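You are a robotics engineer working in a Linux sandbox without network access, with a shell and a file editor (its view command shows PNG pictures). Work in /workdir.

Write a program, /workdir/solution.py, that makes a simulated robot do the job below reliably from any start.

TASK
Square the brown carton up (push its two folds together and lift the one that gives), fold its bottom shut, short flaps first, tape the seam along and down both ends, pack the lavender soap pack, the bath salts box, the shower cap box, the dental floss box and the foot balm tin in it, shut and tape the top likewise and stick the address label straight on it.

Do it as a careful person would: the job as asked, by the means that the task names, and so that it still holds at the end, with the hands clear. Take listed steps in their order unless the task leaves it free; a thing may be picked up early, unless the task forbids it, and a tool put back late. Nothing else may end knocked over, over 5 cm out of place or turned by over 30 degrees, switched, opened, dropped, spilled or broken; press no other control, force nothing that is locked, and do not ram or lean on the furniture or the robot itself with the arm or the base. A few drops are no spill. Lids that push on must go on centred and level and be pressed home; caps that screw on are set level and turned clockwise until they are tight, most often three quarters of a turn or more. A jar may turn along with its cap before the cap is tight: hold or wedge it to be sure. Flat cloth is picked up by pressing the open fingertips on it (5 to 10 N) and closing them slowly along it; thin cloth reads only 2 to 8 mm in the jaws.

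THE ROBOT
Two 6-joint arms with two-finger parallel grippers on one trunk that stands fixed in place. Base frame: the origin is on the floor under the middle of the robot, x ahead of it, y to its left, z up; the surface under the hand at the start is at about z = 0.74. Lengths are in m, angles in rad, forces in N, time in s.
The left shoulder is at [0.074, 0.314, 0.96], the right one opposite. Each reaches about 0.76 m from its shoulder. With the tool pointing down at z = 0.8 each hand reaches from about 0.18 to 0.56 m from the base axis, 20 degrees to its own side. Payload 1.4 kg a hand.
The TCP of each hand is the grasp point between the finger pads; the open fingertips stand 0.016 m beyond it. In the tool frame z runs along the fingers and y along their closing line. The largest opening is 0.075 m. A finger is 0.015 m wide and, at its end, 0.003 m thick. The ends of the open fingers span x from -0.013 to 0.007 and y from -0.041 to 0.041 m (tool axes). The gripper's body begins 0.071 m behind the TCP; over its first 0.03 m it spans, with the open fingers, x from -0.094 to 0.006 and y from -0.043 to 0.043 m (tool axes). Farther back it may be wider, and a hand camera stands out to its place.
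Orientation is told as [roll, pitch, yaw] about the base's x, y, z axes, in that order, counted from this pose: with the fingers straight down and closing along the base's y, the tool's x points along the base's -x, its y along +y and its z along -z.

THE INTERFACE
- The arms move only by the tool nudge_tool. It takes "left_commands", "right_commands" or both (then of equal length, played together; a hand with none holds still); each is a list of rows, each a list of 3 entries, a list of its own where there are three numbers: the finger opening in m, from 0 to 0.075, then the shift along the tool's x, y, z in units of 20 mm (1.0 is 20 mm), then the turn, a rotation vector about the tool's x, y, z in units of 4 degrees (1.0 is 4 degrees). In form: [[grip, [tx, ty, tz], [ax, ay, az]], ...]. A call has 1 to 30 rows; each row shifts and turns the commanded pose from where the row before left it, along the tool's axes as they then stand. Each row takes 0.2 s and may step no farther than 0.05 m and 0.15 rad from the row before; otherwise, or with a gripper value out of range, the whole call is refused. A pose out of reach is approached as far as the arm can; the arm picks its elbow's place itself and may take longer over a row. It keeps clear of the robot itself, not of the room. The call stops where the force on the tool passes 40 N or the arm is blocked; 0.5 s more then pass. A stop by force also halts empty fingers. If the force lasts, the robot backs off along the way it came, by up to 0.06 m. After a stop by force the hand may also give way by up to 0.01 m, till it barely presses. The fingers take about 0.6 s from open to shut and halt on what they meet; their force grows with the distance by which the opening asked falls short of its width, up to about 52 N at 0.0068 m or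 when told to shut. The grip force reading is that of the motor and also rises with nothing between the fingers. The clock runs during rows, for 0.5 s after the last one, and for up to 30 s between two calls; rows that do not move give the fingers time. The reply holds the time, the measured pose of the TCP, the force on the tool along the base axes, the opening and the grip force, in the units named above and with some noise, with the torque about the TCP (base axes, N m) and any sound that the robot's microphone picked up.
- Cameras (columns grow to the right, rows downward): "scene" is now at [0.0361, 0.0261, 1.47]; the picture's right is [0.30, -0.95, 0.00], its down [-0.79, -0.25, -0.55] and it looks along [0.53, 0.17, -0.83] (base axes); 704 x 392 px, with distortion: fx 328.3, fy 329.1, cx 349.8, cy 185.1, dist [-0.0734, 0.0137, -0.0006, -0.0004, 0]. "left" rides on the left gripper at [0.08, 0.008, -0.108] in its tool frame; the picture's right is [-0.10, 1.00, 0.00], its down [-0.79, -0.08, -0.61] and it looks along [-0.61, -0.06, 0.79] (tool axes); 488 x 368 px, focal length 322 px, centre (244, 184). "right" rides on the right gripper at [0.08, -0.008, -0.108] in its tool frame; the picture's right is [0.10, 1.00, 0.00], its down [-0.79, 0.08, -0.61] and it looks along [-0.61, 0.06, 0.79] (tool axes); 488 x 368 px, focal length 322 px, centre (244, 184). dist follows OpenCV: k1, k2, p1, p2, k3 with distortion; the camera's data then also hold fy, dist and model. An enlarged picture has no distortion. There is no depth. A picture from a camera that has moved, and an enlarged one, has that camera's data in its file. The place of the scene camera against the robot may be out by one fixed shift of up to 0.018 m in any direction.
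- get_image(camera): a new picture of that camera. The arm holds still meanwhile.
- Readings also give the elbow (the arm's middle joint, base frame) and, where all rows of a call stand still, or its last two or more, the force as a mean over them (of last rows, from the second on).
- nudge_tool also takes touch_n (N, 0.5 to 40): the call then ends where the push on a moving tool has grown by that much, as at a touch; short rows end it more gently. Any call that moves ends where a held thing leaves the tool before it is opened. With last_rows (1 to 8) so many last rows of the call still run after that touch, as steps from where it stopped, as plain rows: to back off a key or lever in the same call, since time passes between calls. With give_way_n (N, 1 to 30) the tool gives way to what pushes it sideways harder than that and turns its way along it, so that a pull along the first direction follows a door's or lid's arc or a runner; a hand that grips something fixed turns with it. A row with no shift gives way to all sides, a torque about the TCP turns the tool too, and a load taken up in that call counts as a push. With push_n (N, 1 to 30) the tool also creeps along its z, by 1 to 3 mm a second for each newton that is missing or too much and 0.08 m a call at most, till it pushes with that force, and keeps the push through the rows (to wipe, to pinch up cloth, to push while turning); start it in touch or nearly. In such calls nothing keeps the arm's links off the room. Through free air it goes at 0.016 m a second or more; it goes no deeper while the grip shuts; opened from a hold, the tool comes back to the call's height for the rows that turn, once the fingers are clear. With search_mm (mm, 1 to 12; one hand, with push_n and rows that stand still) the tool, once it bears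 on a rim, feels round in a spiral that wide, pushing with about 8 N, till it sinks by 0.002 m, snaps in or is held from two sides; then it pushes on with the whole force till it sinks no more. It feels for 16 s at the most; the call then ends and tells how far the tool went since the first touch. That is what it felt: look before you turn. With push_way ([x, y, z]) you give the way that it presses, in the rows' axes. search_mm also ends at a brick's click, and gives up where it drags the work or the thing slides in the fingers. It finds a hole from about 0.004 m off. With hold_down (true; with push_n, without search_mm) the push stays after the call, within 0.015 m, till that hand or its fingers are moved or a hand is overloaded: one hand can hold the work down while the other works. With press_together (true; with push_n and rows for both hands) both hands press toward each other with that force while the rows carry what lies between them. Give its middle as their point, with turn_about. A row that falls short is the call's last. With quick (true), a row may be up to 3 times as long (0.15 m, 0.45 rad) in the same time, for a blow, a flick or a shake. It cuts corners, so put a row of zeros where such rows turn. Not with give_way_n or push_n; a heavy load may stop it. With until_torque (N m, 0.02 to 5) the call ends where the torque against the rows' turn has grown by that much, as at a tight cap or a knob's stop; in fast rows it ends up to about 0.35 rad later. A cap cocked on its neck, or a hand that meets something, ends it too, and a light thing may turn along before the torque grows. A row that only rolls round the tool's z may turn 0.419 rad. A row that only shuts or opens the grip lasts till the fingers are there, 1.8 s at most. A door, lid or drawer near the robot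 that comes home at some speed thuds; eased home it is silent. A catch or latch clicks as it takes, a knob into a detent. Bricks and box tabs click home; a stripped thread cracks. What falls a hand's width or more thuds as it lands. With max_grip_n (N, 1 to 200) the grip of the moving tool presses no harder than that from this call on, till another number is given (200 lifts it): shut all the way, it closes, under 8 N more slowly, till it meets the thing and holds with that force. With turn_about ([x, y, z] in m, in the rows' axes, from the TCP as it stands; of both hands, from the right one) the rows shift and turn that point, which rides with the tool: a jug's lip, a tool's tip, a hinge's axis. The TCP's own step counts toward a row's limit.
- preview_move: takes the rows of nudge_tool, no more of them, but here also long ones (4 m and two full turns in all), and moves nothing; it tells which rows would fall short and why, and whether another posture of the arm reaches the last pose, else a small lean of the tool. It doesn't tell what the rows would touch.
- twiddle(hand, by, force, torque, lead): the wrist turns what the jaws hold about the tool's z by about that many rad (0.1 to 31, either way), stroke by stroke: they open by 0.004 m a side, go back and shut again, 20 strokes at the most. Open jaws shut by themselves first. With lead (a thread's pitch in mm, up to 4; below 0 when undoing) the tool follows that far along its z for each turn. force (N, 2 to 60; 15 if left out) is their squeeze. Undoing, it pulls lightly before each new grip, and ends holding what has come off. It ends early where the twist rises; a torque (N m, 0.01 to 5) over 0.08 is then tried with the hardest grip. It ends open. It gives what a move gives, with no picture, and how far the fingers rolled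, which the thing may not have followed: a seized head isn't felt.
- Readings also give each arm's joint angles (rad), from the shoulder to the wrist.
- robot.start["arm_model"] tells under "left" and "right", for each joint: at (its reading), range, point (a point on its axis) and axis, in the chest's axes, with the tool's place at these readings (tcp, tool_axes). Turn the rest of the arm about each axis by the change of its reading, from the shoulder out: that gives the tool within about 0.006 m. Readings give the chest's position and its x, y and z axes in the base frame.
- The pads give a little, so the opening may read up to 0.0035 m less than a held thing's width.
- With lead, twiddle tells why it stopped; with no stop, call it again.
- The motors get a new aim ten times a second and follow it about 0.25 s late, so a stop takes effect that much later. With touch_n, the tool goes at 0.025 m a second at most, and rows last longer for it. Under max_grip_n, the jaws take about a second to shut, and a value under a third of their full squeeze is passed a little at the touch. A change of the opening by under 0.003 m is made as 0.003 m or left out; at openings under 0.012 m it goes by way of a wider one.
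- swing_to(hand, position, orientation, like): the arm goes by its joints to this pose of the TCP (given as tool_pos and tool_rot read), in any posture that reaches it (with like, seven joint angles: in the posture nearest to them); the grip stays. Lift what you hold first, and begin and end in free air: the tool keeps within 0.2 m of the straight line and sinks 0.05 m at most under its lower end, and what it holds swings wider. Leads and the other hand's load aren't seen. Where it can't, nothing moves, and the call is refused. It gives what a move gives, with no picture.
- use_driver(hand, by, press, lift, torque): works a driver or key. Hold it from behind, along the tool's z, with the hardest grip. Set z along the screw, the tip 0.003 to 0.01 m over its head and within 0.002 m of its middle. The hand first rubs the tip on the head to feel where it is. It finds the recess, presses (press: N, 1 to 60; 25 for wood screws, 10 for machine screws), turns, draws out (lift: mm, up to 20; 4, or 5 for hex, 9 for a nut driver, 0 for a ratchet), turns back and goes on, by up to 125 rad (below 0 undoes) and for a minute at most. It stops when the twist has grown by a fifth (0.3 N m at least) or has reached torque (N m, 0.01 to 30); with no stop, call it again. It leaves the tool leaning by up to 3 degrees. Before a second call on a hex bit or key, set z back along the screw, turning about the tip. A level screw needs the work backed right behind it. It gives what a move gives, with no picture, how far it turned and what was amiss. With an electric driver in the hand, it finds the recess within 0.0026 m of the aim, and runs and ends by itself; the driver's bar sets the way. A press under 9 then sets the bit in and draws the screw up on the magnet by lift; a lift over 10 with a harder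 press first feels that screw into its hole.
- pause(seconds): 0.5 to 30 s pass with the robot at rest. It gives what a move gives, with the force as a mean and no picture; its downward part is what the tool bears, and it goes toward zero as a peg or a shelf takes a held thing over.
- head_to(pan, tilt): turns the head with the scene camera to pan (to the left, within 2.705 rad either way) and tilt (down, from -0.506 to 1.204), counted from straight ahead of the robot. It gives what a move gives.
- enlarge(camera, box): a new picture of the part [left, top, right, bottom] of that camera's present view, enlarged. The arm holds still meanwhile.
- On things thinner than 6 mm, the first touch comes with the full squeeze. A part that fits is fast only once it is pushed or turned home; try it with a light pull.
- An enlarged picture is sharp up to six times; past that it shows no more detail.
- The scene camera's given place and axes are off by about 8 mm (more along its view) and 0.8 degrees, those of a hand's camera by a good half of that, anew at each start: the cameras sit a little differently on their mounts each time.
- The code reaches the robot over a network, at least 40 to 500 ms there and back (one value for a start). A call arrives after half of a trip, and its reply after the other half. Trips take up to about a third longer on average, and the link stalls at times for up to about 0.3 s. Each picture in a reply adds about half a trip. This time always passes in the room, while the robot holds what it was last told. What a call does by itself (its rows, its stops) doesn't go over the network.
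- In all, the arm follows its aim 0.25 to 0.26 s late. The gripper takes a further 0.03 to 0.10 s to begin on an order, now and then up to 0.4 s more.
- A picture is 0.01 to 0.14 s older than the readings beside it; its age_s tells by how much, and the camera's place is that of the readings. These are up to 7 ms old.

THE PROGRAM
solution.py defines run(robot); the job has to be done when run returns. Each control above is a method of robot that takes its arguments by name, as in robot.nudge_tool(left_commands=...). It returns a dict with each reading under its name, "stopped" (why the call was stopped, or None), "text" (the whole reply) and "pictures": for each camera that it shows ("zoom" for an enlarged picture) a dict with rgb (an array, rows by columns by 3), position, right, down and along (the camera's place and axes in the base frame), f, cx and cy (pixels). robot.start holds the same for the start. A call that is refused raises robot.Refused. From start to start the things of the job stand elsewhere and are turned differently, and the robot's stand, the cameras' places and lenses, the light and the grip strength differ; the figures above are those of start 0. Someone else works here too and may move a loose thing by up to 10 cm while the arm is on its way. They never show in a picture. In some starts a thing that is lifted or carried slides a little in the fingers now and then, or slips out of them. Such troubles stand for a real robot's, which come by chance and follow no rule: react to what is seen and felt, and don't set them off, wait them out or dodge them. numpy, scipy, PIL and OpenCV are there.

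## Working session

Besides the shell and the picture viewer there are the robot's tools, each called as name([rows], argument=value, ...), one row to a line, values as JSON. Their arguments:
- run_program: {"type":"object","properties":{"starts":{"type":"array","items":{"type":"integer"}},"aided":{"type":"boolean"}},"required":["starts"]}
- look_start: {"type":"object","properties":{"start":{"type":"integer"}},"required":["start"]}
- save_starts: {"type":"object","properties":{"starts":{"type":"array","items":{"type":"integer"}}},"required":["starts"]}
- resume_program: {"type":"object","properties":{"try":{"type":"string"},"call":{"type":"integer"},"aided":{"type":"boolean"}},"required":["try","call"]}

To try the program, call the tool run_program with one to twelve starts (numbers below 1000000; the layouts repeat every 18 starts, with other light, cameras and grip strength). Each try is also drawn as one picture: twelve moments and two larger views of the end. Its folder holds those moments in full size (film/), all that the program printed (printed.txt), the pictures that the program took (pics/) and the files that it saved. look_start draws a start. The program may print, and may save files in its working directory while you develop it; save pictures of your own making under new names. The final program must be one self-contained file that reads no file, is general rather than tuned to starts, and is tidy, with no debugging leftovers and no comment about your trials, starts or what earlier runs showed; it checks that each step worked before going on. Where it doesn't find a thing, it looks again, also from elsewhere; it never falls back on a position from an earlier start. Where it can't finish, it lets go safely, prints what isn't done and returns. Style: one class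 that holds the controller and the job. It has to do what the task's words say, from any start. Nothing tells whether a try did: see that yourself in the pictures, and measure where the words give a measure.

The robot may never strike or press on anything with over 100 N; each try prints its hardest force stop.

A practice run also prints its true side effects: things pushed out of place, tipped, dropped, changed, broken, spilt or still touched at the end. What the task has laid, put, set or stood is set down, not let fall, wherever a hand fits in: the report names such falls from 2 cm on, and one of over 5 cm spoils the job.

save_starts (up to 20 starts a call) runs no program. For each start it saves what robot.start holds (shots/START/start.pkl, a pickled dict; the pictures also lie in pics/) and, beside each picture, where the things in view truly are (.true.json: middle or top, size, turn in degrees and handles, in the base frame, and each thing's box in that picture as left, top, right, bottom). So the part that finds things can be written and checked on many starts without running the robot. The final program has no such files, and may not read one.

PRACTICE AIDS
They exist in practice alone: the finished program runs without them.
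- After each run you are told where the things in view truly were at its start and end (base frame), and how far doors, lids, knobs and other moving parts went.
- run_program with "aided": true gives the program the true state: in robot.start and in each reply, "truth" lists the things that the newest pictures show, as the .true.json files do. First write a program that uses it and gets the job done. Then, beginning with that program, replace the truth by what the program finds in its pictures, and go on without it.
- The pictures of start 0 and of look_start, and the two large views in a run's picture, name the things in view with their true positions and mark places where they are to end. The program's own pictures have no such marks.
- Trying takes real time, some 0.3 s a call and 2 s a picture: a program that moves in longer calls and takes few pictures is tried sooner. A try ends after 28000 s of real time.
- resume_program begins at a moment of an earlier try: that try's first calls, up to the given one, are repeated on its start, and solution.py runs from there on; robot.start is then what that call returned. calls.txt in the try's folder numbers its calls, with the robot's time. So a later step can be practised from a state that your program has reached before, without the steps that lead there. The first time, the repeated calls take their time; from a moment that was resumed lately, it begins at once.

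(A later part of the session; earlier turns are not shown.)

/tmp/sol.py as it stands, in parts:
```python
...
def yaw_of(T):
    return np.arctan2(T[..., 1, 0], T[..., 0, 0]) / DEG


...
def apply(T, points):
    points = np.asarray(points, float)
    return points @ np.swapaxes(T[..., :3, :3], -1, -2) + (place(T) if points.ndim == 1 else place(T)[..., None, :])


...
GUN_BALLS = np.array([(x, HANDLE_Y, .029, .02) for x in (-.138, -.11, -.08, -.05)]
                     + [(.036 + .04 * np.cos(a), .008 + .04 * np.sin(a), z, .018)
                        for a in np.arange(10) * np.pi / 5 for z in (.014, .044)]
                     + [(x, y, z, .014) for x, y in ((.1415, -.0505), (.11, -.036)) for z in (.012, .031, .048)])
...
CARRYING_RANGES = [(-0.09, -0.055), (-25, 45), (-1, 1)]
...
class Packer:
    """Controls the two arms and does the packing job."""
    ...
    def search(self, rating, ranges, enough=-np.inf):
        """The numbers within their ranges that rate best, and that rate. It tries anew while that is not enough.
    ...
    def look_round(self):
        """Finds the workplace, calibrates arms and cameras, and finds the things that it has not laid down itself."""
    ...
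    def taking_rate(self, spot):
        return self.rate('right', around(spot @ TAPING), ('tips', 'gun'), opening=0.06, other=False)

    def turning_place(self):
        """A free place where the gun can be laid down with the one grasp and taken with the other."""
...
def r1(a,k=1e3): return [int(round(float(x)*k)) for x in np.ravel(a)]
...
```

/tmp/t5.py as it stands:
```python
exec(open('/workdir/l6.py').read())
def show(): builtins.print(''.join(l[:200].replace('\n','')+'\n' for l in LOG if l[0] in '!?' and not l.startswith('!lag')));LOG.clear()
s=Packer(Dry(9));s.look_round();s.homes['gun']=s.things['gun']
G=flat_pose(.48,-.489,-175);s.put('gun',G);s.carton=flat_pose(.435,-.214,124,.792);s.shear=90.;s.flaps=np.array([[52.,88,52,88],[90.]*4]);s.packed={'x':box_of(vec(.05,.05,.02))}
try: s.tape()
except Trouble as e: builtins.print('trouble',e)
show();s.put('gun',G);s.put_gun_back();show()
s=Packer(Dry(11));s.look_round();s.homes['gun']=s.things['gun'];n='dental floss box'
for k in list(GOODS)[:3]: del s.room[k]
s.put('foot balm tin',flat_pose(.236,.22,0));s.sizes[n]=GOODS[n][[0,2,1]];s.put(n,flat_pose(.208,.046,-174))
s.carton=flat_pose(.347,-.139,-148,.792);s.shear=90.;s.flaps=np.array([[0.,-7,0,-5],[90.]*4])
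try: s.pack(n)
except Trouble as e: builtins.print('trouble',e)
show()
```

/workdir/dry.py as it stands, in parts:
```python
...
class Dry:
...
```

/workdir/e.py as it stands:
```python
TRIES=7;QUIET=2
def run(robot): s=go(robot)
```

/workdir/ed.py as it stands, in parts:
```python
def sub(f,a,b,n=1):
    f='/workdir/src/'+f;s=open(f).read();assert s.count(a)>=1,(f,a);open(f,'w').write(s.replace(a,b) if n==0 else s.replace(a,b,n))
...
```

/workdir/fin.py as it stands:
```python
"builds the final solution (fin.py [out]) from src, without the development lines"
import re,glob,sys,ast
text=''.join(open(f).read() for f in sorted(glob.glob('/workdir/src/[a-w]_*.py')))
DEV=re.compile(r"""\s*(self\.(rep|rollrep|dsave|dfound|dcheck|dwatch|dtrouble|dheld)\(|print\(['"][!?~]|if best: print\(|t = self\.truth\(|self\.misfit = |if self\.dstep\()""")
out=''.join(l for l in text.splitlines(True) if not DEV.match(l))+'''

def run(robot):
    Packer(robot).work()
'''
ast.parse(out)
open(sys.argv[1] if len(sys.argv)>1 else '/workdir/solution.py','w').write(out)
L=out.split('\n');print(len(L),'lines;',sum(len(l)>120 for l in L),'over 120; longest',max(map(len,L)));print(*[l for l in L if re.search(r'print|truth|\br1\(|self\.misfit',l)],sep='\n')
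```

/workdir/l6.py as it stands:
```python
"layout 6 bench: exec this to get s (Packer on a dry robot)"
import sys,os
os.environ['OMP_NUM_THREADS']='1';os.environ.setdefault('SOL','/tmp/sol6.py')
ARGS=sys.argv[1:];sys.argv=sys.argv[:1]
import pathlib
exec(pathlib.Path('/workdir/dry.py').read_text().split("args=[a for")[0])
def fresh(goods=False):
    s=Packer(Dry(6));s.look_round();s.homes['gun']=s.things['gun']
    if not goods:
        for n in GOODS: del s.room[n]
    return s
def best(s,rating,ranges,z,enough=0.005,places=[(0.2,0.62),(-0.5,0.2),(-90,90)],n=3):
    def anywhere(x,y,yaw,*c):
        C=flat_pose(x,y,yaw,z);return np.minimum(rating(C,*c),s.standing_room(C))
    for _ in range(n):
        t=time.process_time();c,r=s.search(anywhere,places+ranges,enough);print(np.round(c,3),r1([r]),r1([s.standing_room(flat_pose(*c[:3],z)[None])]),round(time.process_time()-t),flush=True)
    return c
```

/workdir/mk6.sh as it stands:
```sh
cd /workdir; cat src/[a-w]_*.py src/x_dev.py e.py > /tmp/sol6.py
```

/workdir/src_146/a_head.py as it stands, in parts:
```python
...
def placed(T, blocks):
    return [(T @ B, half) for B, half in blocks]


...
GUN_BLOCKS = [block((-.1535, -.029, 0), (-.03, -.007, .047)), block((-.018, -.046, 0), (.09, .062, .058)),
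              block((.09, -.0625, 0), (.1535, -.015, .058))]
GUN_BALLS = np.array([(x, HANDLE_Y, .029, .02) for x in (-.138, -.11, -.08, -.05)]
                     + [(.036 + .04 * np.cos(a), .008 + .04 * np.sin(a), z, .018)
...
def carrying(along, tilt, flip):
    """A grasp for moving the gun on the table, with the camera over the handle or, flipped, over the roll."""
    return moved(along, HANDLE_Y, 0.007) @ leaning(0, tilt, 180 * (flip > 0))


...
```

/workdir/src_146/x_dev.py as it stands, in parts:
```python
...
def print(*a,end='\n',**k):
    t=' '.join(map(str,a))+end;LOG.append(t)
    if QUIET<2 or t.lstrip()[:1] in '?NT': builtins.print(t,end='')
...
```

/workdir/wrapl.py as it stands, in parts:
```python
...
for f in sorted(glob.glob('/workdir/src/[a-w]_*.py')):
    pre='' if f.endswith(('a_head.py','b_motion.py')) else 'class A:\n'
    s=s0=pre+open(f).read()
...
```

```bash
cd /workdir && python3 fin.py && python3 -m py_compile solution.py && grep -c "truth\|pickle\|r1(" solution.py; diff keep_144.py solution.py | grep '^>' | cut -c1-125; cp solution.py keep_146.py && rm -rf src_146 && cp -r src src_146
```

```text
2931 lines; 0 over 120; longest 120
                print(f'Not done, because {reason}:', ', '.join(name for name, *_ in steps[number:]))
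        print('The carton is packed, taped and labelled.')
0
> from itertools import product
> CARRYING_RANGES = [(-0.09, -0.055), (-25, 45), (-1, 1)]
> TURNING_RANGES = [(0.022, 0.033), (46, 58)] + TIPPING_RANGES[3:] + TIPPING_RANGES
> def carrying(along, tilt, flip):
>     """A grasp for moving the gun on the table, with the camera over the handle or, flipped, over the roll."""
>     return moved(along, HANDLE_Y, 0.007) @ leaning(0, tilt, 180 * (flip > 0))
>         self.stands = []
>         handled = name in GOODS and name in self.homes
>         limit = 0.03 if name == 'label' else 0.06 + 0.005 * self.failures * handled
>             faces = ([0, 1, 2], [0, 2, 1], [1, 2, 0]) if handled else ()
>             if misfit < limit:
>         return T if misfit < limit else None
>     def turning_rate(self, carton, hand, wall, end, next_wall, height, tilt, *choice):
>         """The room for a hand that stands the carton on an end wall, and for the other hand that tips it upright."""
>         hold, way = corner_grip(wall, end, height, tilt), end * (1 - wall)
>         cartons, entry = self.tipped(carton, way, (1, 2, 2), *choice[:3]), carton @ moved(0.045 * way, 0, 0) @ hold
>         return np.min([self.tipping_rate(hand, hold, cartons) + 0.004,
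>                        self.rate(hand, entry, other=False, more=[(PLATE[0], PLATE[1] + 0.006)]),
>                        self.upright_rate(OTHER[hand], next_wall, cartons[:, -1:], way, cartons[:, -1:] @ hold,
>                                          *choice[3:])], 0)
> 
>             rating = partial(self.turning_rate, self.carton, hand, wall, end, next_wall)
>             choice, rate = self.search(rating, TURNING_RANGES, 0.004)
>     def turnable_place(self):
>         """A pose from which the carton can be turned over, and to which it is easily pushed."""
>         def rating(grips, x, y, turn, *choice):
>             effort = 0.12 * np.abs(x) + 0.01 * np.abs(y) + 0.1 * np.maximum(0.0025 * np.abs(turn) - np.abs(y), 0)
>             return self.turning_rate(self.carton @ flat_pose(x, y, turn, 0), 'right', *grips, *choice) - effort[:, 0]
> 
>         ranges = [(-0.07, 0.07), (-0.1, 0.1), (-45, 45)] + TURNING_RANGES
>         choice, rate = max((self.search(partial(rating, grips), ranges)
>                             for grips in product((FRONT, BACK), (-1, 1), (FRONT, BACK))), key=lambda fit: fit[1])
>         self.demand(rate, 'turn the carton over')
>         return self.carton @ flat_pose(*choice[:3], 0)
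> 
>         if rate < -0.004:
>             self.shove(self.turnable_place())
>     def room_to_turn(self):
>         """The room that there will be for turning the carton over from where it stands, once its bottom is shut."""
>         return rate
>         self.homes.setdefault(name, self.things[name])
>     def carrying_rate(self, spot, along, tilt, flip):
>         room = np.min([self.rate('right', around(T @ carrying(along, tilt, flip)), ('tips', 'gun'), opening=0.06,
>                                  other=False, more=placed(T, GUN_BLOCKS[1:])) for T in (self.things['gun'], spot)], 0)
>         awkward = 0.1 * np.abs(along + 0.062) + 1e-4 * np.abs(tilt - 20) + 0.006 * (flip > 0)
>         return np.minimum(room, 0.018) - awkward[:, 0]
>         choice, rate = self.search(partial(self.carrying_rate, spot), CARRYING_RANGES, 0.015)
>         self.demand(rate + 0.01, 'take the tape gun')
>     def put_gun_back(self):
>         """Lays the gun where it lay at first, by way of another place where one grasp will not do."""
>         if self.search(partial(self.carrying_rate, self.homes['gun']), CARRYING_RANGES, 0.015)[1] < -0.008:
>             self.move_gun(self.turning_place())
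>         self.move_gun(self.homes['gun'])
> 
>         arm, radii = arm_balls('right', inverse('right', around(self.things['gun'] @ TAPING))[0], 0.06)
>         cramped = np.maximum(0.018 - (block_distance(box[0], arm) - radii).min((-1, -2)), 0)[..., None]
>         awkward = 0.2 * close + 5e-4 * askew + 0.06 * edgewise(hold) + 0.7 * cramped
>             if self.packed or len(shunned) > 2 or self.room_to_turn() > 0.001 - 0.002 * len(shunned):
>                  ('putting the tape gun back', self.put_gun_back)]
```

```bash
cd /workdir && cat src_144/[a-w]_*.py src_144/x_dev.py e.py > /tmp/sol_old.py && cat > /tmp/t6.py <<'E'
exec(open('/workdir/l6.py').read())
for i in range(18):
    s=Packer(Dry(i));s.look_round();home=s.things['gun']
    if s.taking_rate(home)<0.008 or home[1,3]>-0.5:
        spot=s.turning_place();c,r=s.search(partial(s.carrying_rate,spot),CARRYING_RANGES,0.015)
        builtins.print('L',i,r1(spot[:2,3]),round(yaw_of(spot)),r1(c[:1]),r1(c[1:2],1),'flip' if c[2:].sum()>0 else '',r1([r]))
    else: builtins.print('L',i,'stays')
E
SOL=/tmp/sol_old.py python3 /tmp/t6.py | grep -o 'L [0-9].*' > /tmp/a.txt & python3 /tmp/t6.py | grep -o 'L [0-9].*' > /tmp/b.txt; wait; paste /tmp/a.txt /tmp/b.txt | column -t -s$'\t' 2>/dev/null || paste /tmp/a.txt /tmp/b.txt
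```

```text
L 0 [442, -468] -116 [-62] [20]  [18]	L 0 [452, -466] -115 [-68] [20]  [17]
L 1 [399, -577] 19 [-62] [20]  [18]	L 1 [455, -565] 26 [-62] [25]  [17]
L 2 [348, -365] 35 [-62] [20]  [18]	L 2 [334, -357] 37 [-62] [25]  [17]
L 3 [427, -385] 41 [-62] [20]  [18]	L 3 [457, -381] 45 [-62] [25]  [17]
L 4 [474, -569] 25 [-62] [23]  [18]	L 4 [466, -555] 26 [-62] [25]  [17]
L 5 [433, -602] -132 [-62] [20]  [18]	L 5 [438, -603] -132 [-68] [20]  [17]
L 6 stays	L 6 stays
L 7 [364, -398] 34 [-62] [20]  [18]	L 7 [359, -391] 32 [-62] [25]  [17]
L 8 [440, -520] 27 [-62] [20]  [18]	L 8 [460, -582] -125 [-63] [24]  [17]
L 9 [369, -512] -130 [-62] [14]  [17]	L 9 [348, -501] -125 [-72] [17]  [17]
L 10 [397, -651] -130 [-62] [20]  [18]	L 10 [410, -648] -130 [-62] [25]  [17]
L 11 [400, -639] -130 [-62] [20]  [18]	L 11 [357, -585] 12 [-62] [25]  [17]
L 12 [429, -472] 31 [-62] [20]  [18]	L 12 [513, -469] 37 [-62] [25]  [17]
L 13 [403, -646] -130 [-62] [20]  [18]	L 13 [413, -645] -130 [-62] [25]  [17]
L 14 [395, -647] -130 [-62] [20]  [18]	L 14 [399, -647] -130 [-62] [25]  [17]
L 15 [469, -426] -109 [-62] [20]  [18]	L 15 [510, -429] -107 [-63] [25]  [17]
L 16 [423, -554] 23 [-62] [20]  [18]	L 16 [410, -621] -130 [-63] [25]  [17]
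L 17 [381, -606] -130 [-62] [20]  [18]	L 17 [426, -608] -130 [-63] [25]  [17]
```

```bash
cd /workdir && cat > /tmp/p.py <<'E'
from ed import sub
sub('a_head.py',"GUN_BALLS = np.array(","GUN_BODY = [(T, half - 0.005) for T, half in GUN_BLOCKS[1:]]\nGUN_BALLS = np.array(")
sub('f_tape.py',"placed(T, GUN_BLOCKS[1:])","placed(T, GUN_BODY)")
E
PYTHONPATH=. python3 /tmp/p.py && ./mk6.sh && (python3 /tmp/t5.py 2>&1 | grep -o '!carry.*\|trouble.*' | sort -u > /tmp/a.txt & python3 /tmp/t6.py | grep -o 'L [0-9].*' | tr '\n' ';'; wait); echo; cat /tmp/a.txt; python3 fin.py && python3 -m py_compile solution.py && cp solution.py keep_146.py && rm -rf src_146 && cp -r src src_146
```

```text
L 0 [463, -407] 41 [-62] [20]  [18];L 1 [420, -636] -130 [-62] [20]  [18];L 2 [369, -359] 39 [-62] [20]  [18];L 3 [430, -379] 43 [-62] [20]  [18];L 4 [440, -563] 24 [-62] [23]  [18];L 5 [420, -602] -132 [-62] [20]  [18];L 6 stays;L 7 [366, -441] -111 [-62] [20]  [18];L 8 [448, -575] -130 [-62] [20]  [18];L 9 [360, -433] 30 [-62] [20]  [18];L 10 [425, -645] -130 [-62] [20]  [18];L 11 [395, -639] -130 [-62] [20]  [18];L 12 [459, -536] -123 [-62] [20]  [18];L 13 [415, -649] -130 [-62] [20]  [18];L 14 [411, -648] -130 [-62] [20]  [18];L 15 [515, -383] 47 [-62] [20]  [18];L 16 [413, -621] -130 [-62] [20]  [18];L 17 [424, -604] -130 [-62] [20]  [18];
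!carry [-0.062 -9.759  0.458] [9]
!carry [-0.062 -9.783  0.98 ] [9]
!carry [-0.079  4.155 -0.674] [13]
2932 lines; 0 over 120; longest 120
                print(f'Not done, because {reason}:', ', '.join(name for name, *_ in steps[number:]))
        print('The carton is packed, taped and labelled.')
```

```bash
cd /workdir && for f in runs/1[1-3]*/log.txt; do n=$(dirname $f | sed 's/.*start//'); l=$(grep -m1 '^!park' $f | tr -d '[]' | awk '{printf "%d(%s)", $4,$NF}'); [ -n "$l" ] && echo "$((n%18)) $l"; done | sort -n | awk '{a[$1]=a[$1]" "$2} END{for(k in a) print k":"a[k]}' | sort -n | tr '\n' ';'; echo; cat > /tmp/t6.py <<'E'
exec(open('/workdir/l6.py').read())
for i in (0,9,15,7):
    s=Packer(Dry(i));s.look_round();out=[]
    for k in range(5):
        spot=s.turning_place();out.append((round(yaw_of(spot)),r1([apply(spot,GUN_BALLS[:,:3])[:,1].max()])[0]))
    builtins.print('L',i,out)
E
SOL=/tmp/sol_old.py python3 /tmp/t6.py | grep -o 'L [0-9].*' > /tmp/a.txt & python3 /tmp/t6.py | grep -o 'L [0-9].*' > /tmp/b.txt; wait; cat /tmp/a.txt /tmp/b.txt
```

```text
0: -113(52) -117(52) 37(53) 37(53);1: -130(62) -130(62) -130(62) -130(62);2: 34(50) 36(50) 36(50) 38(50) 46(50);3: -116(52) 37(53) 37(53) 37(53) 37(53) 38(53);4: -125(61) -126(61) -130(61) 25(61);5: -130(59) 15(59) 18(59) 19(59) 21(59);7: -118(53) -125(53) 26(54) 27(54) 27(54) 29(53);8: -130(59) -130(60) -130(60) 25(59);9: -129(54) -130(54) -130(55) -130(55) -130(55);10: -129(62) -130(61) -130(62) -130(62) -130(62);11: -130(62) -130(62) -130(62);12: -129(57) -130(57) -130(57);13: -130(62) -130(62) -130(62) 19(62);14: -128(61) -130(61) 19(61);15: -63(47) -68(48) 50(49);16: -130(60) -130(60);17: -130(59) -130(59) -130(59) -130(60) -130(60);
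L 0 [(-116, -336), (-118, -343), (-119, -346), (-122, -355), (-116, -333)]
L 9 [(-130, -395), (-130, -394), (-130, -394), (-130, -394), (-130, -395)]
L 15 [(-109, -289), (44, -312), (-113, -306), (-111, -299), (-108, -295)]
L 7 [(34, -333), (34, -333), (-120, -328), (-119, -322), (33, -326)]
L 0 [(41, -338), (38, -348), (-113, -323), (42, -336), (-113, -321)]
L 9 [(30, -369), (35, -364), (25, -379), (-118, -355), (-123, -372)]
L 15 [(47, -311), (49, -299), (-110, -295), (47, -307), (48, -307)]
L 7 [(-111, -306), (34, -332), (32, -337), (33, -333), (-107, -296)]
```

```bash
cd /workdir && cat > /tmp/p.py <<'E'
from ed import sub
sub('a_head.py',"CARRYING_RANGES = [(-0.09, -0.055), (-25, 45), (-1, 1)]\n","")
sub('a_head.py',"def carrying(along, tilt, flip):","def carrying(along, tilt, flip=0):")
sub('f_tape.py',"    def carrying_rate(self, spot, along, tilt, flip):",'''    def carrying_ranges(self):
        """The grasps to choose from. After a mishap the gun may lie any way round."""
        return [(-0.09, -0.055), (-25, 45), (-1, 1)] if self.failures else [(-0.09, -0.055), (10, 45)]

    def carrying_rate(self, spot, along, tilt, flip=0):''')
s=open('src/f_tape.py').read().replace('CARRYING_RANGES','self.carrying_ranges()');open('src/f_tape.py','w').write(s)
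E
PYTHONPATH=. python3 /tmp/p.py && grep -n CARRYING_RANGES src/*.py; ./mk6.sh && sed -i 's/^try: s.tape()/s.failures=1\ntry: s.tape()/' /tmp/t5.py && (python3 /tmp/t5.py 2>&1 | grep -o '!carry.*\|trouble.*\|.*Error.*' | sort -u > /tmp/a.txt & python3 /tmp/t6.py | grep -o 'L [0-9].*'; wait); cat /tmp/a.txt; python3 fin.py && python3 -m py_compile solution.py && cp solution.py keep_146.py && rm -rf src_146 && cp -r src src_146
```

```text
L 0 [(-109, -313), (-115, -334), (-116, -335), (-119, -346), (-113, -320)]
L 9 [(-118, -355), (-130, -396), (22, -382), (23, -380), (32, -364)]
L 15 [(44, -316), (-110, -299), (43, -319), (-108, -292), (-109, -295)]
L 7 [(38, -327), (-113, -310), (-114, -307), (34, -333), (33, -324)]
!carry [-0.062 -9.759  0.458] [9]
!carry [-0.062 -9.783  0.98 ] [9]
!carry [-0.079  4.155 -0.674] [13]
2935 lines; 0 over 120; longest 120
                print(f'Not done, because {reason}:', ', '.join(name for name, *_ in steps[number:]))
        print('The carton is packed, taped and labelled.')
```

```bash
cd /workdir && sed -i 's/+ self.carrying_ranges(), 0.05)/+ self.carrying_ranges(), np.inf)/' src/f_tape.py && ./mk6.sh && sed -i 's/range(5)/range(3)/' /tmp/t6.py && python3 /tmp/t6.py | grep -o 'L [0-9].*'; python3 fin.py && python3 -m py_compile solution.py && cp solution.py keep_146.py && rm -rf src_146 && cp -r src src_146
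```

```text
L 0 [(-115, -334), (-116, -336), (41, -339)]
L 9 [(22, -382), (31, -370), (25, -381)]
L 15 [(44, -316), (43, -319), (47, -312)]
L 7 [(38, -327), (34, -334), (-115, -312)]
2935 lines; 0 over 120; longest 120
                print(f'Not done, because {reason}:', ', '.join(name for name, *_ in steps[number:]))
        print('The carton is packed, taped and labelled.')
```

```bash
cd /workdir && sed -i 's/+ self.carrying_ranges(), np.inf)/+ self.carrying_ranges(), 0.05)/' src/f_tape.py && cat > /tmp/p.py <<'E'
from ed import sub
sub('a_head.py',"GUN_BODY = [(T, half - 0.005) for T, half in GUN_BLOCKS[1:]]\n","")
sub('f_tape.py',"placed(T, GUN_BODY)","placed(T, body)")
sub('f_tape.py',"""tilt, flip=0):
        room""","""tilt, flip=0):
        body = [(T, half - 0.005) for T, half in GUN_BLOCKS[1:] if self.failures]
        room""")
E
PYTHONPATH=. python3 /tmp/p.py && ./mk6.sh && python3 /tmp/t6.py | grep -o 'L [0-9].*'; python3 fin.py && python3 -m py_compile solution.py && cp solution.py keep_146.py && rm -rf src_146 && cp -r src src_146
```

```text
L 0 [(-116, -336), (-118, -343), (-119, -346)]
L 9 [(-130, -395), (-130, -394), (-130, -394)]
L 15 [(-109, -289), (44, -312), (-113, -306)]
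L 7 [(34, -333), (34, -333), (-120, -328)]
2935 lines; 0 over 120; longest 120
                print(f'Not done, because {reason}:', ', '.join(name for name, *_ in steps[number:]))
        print('The carton is packed, taped and labelled.')
```

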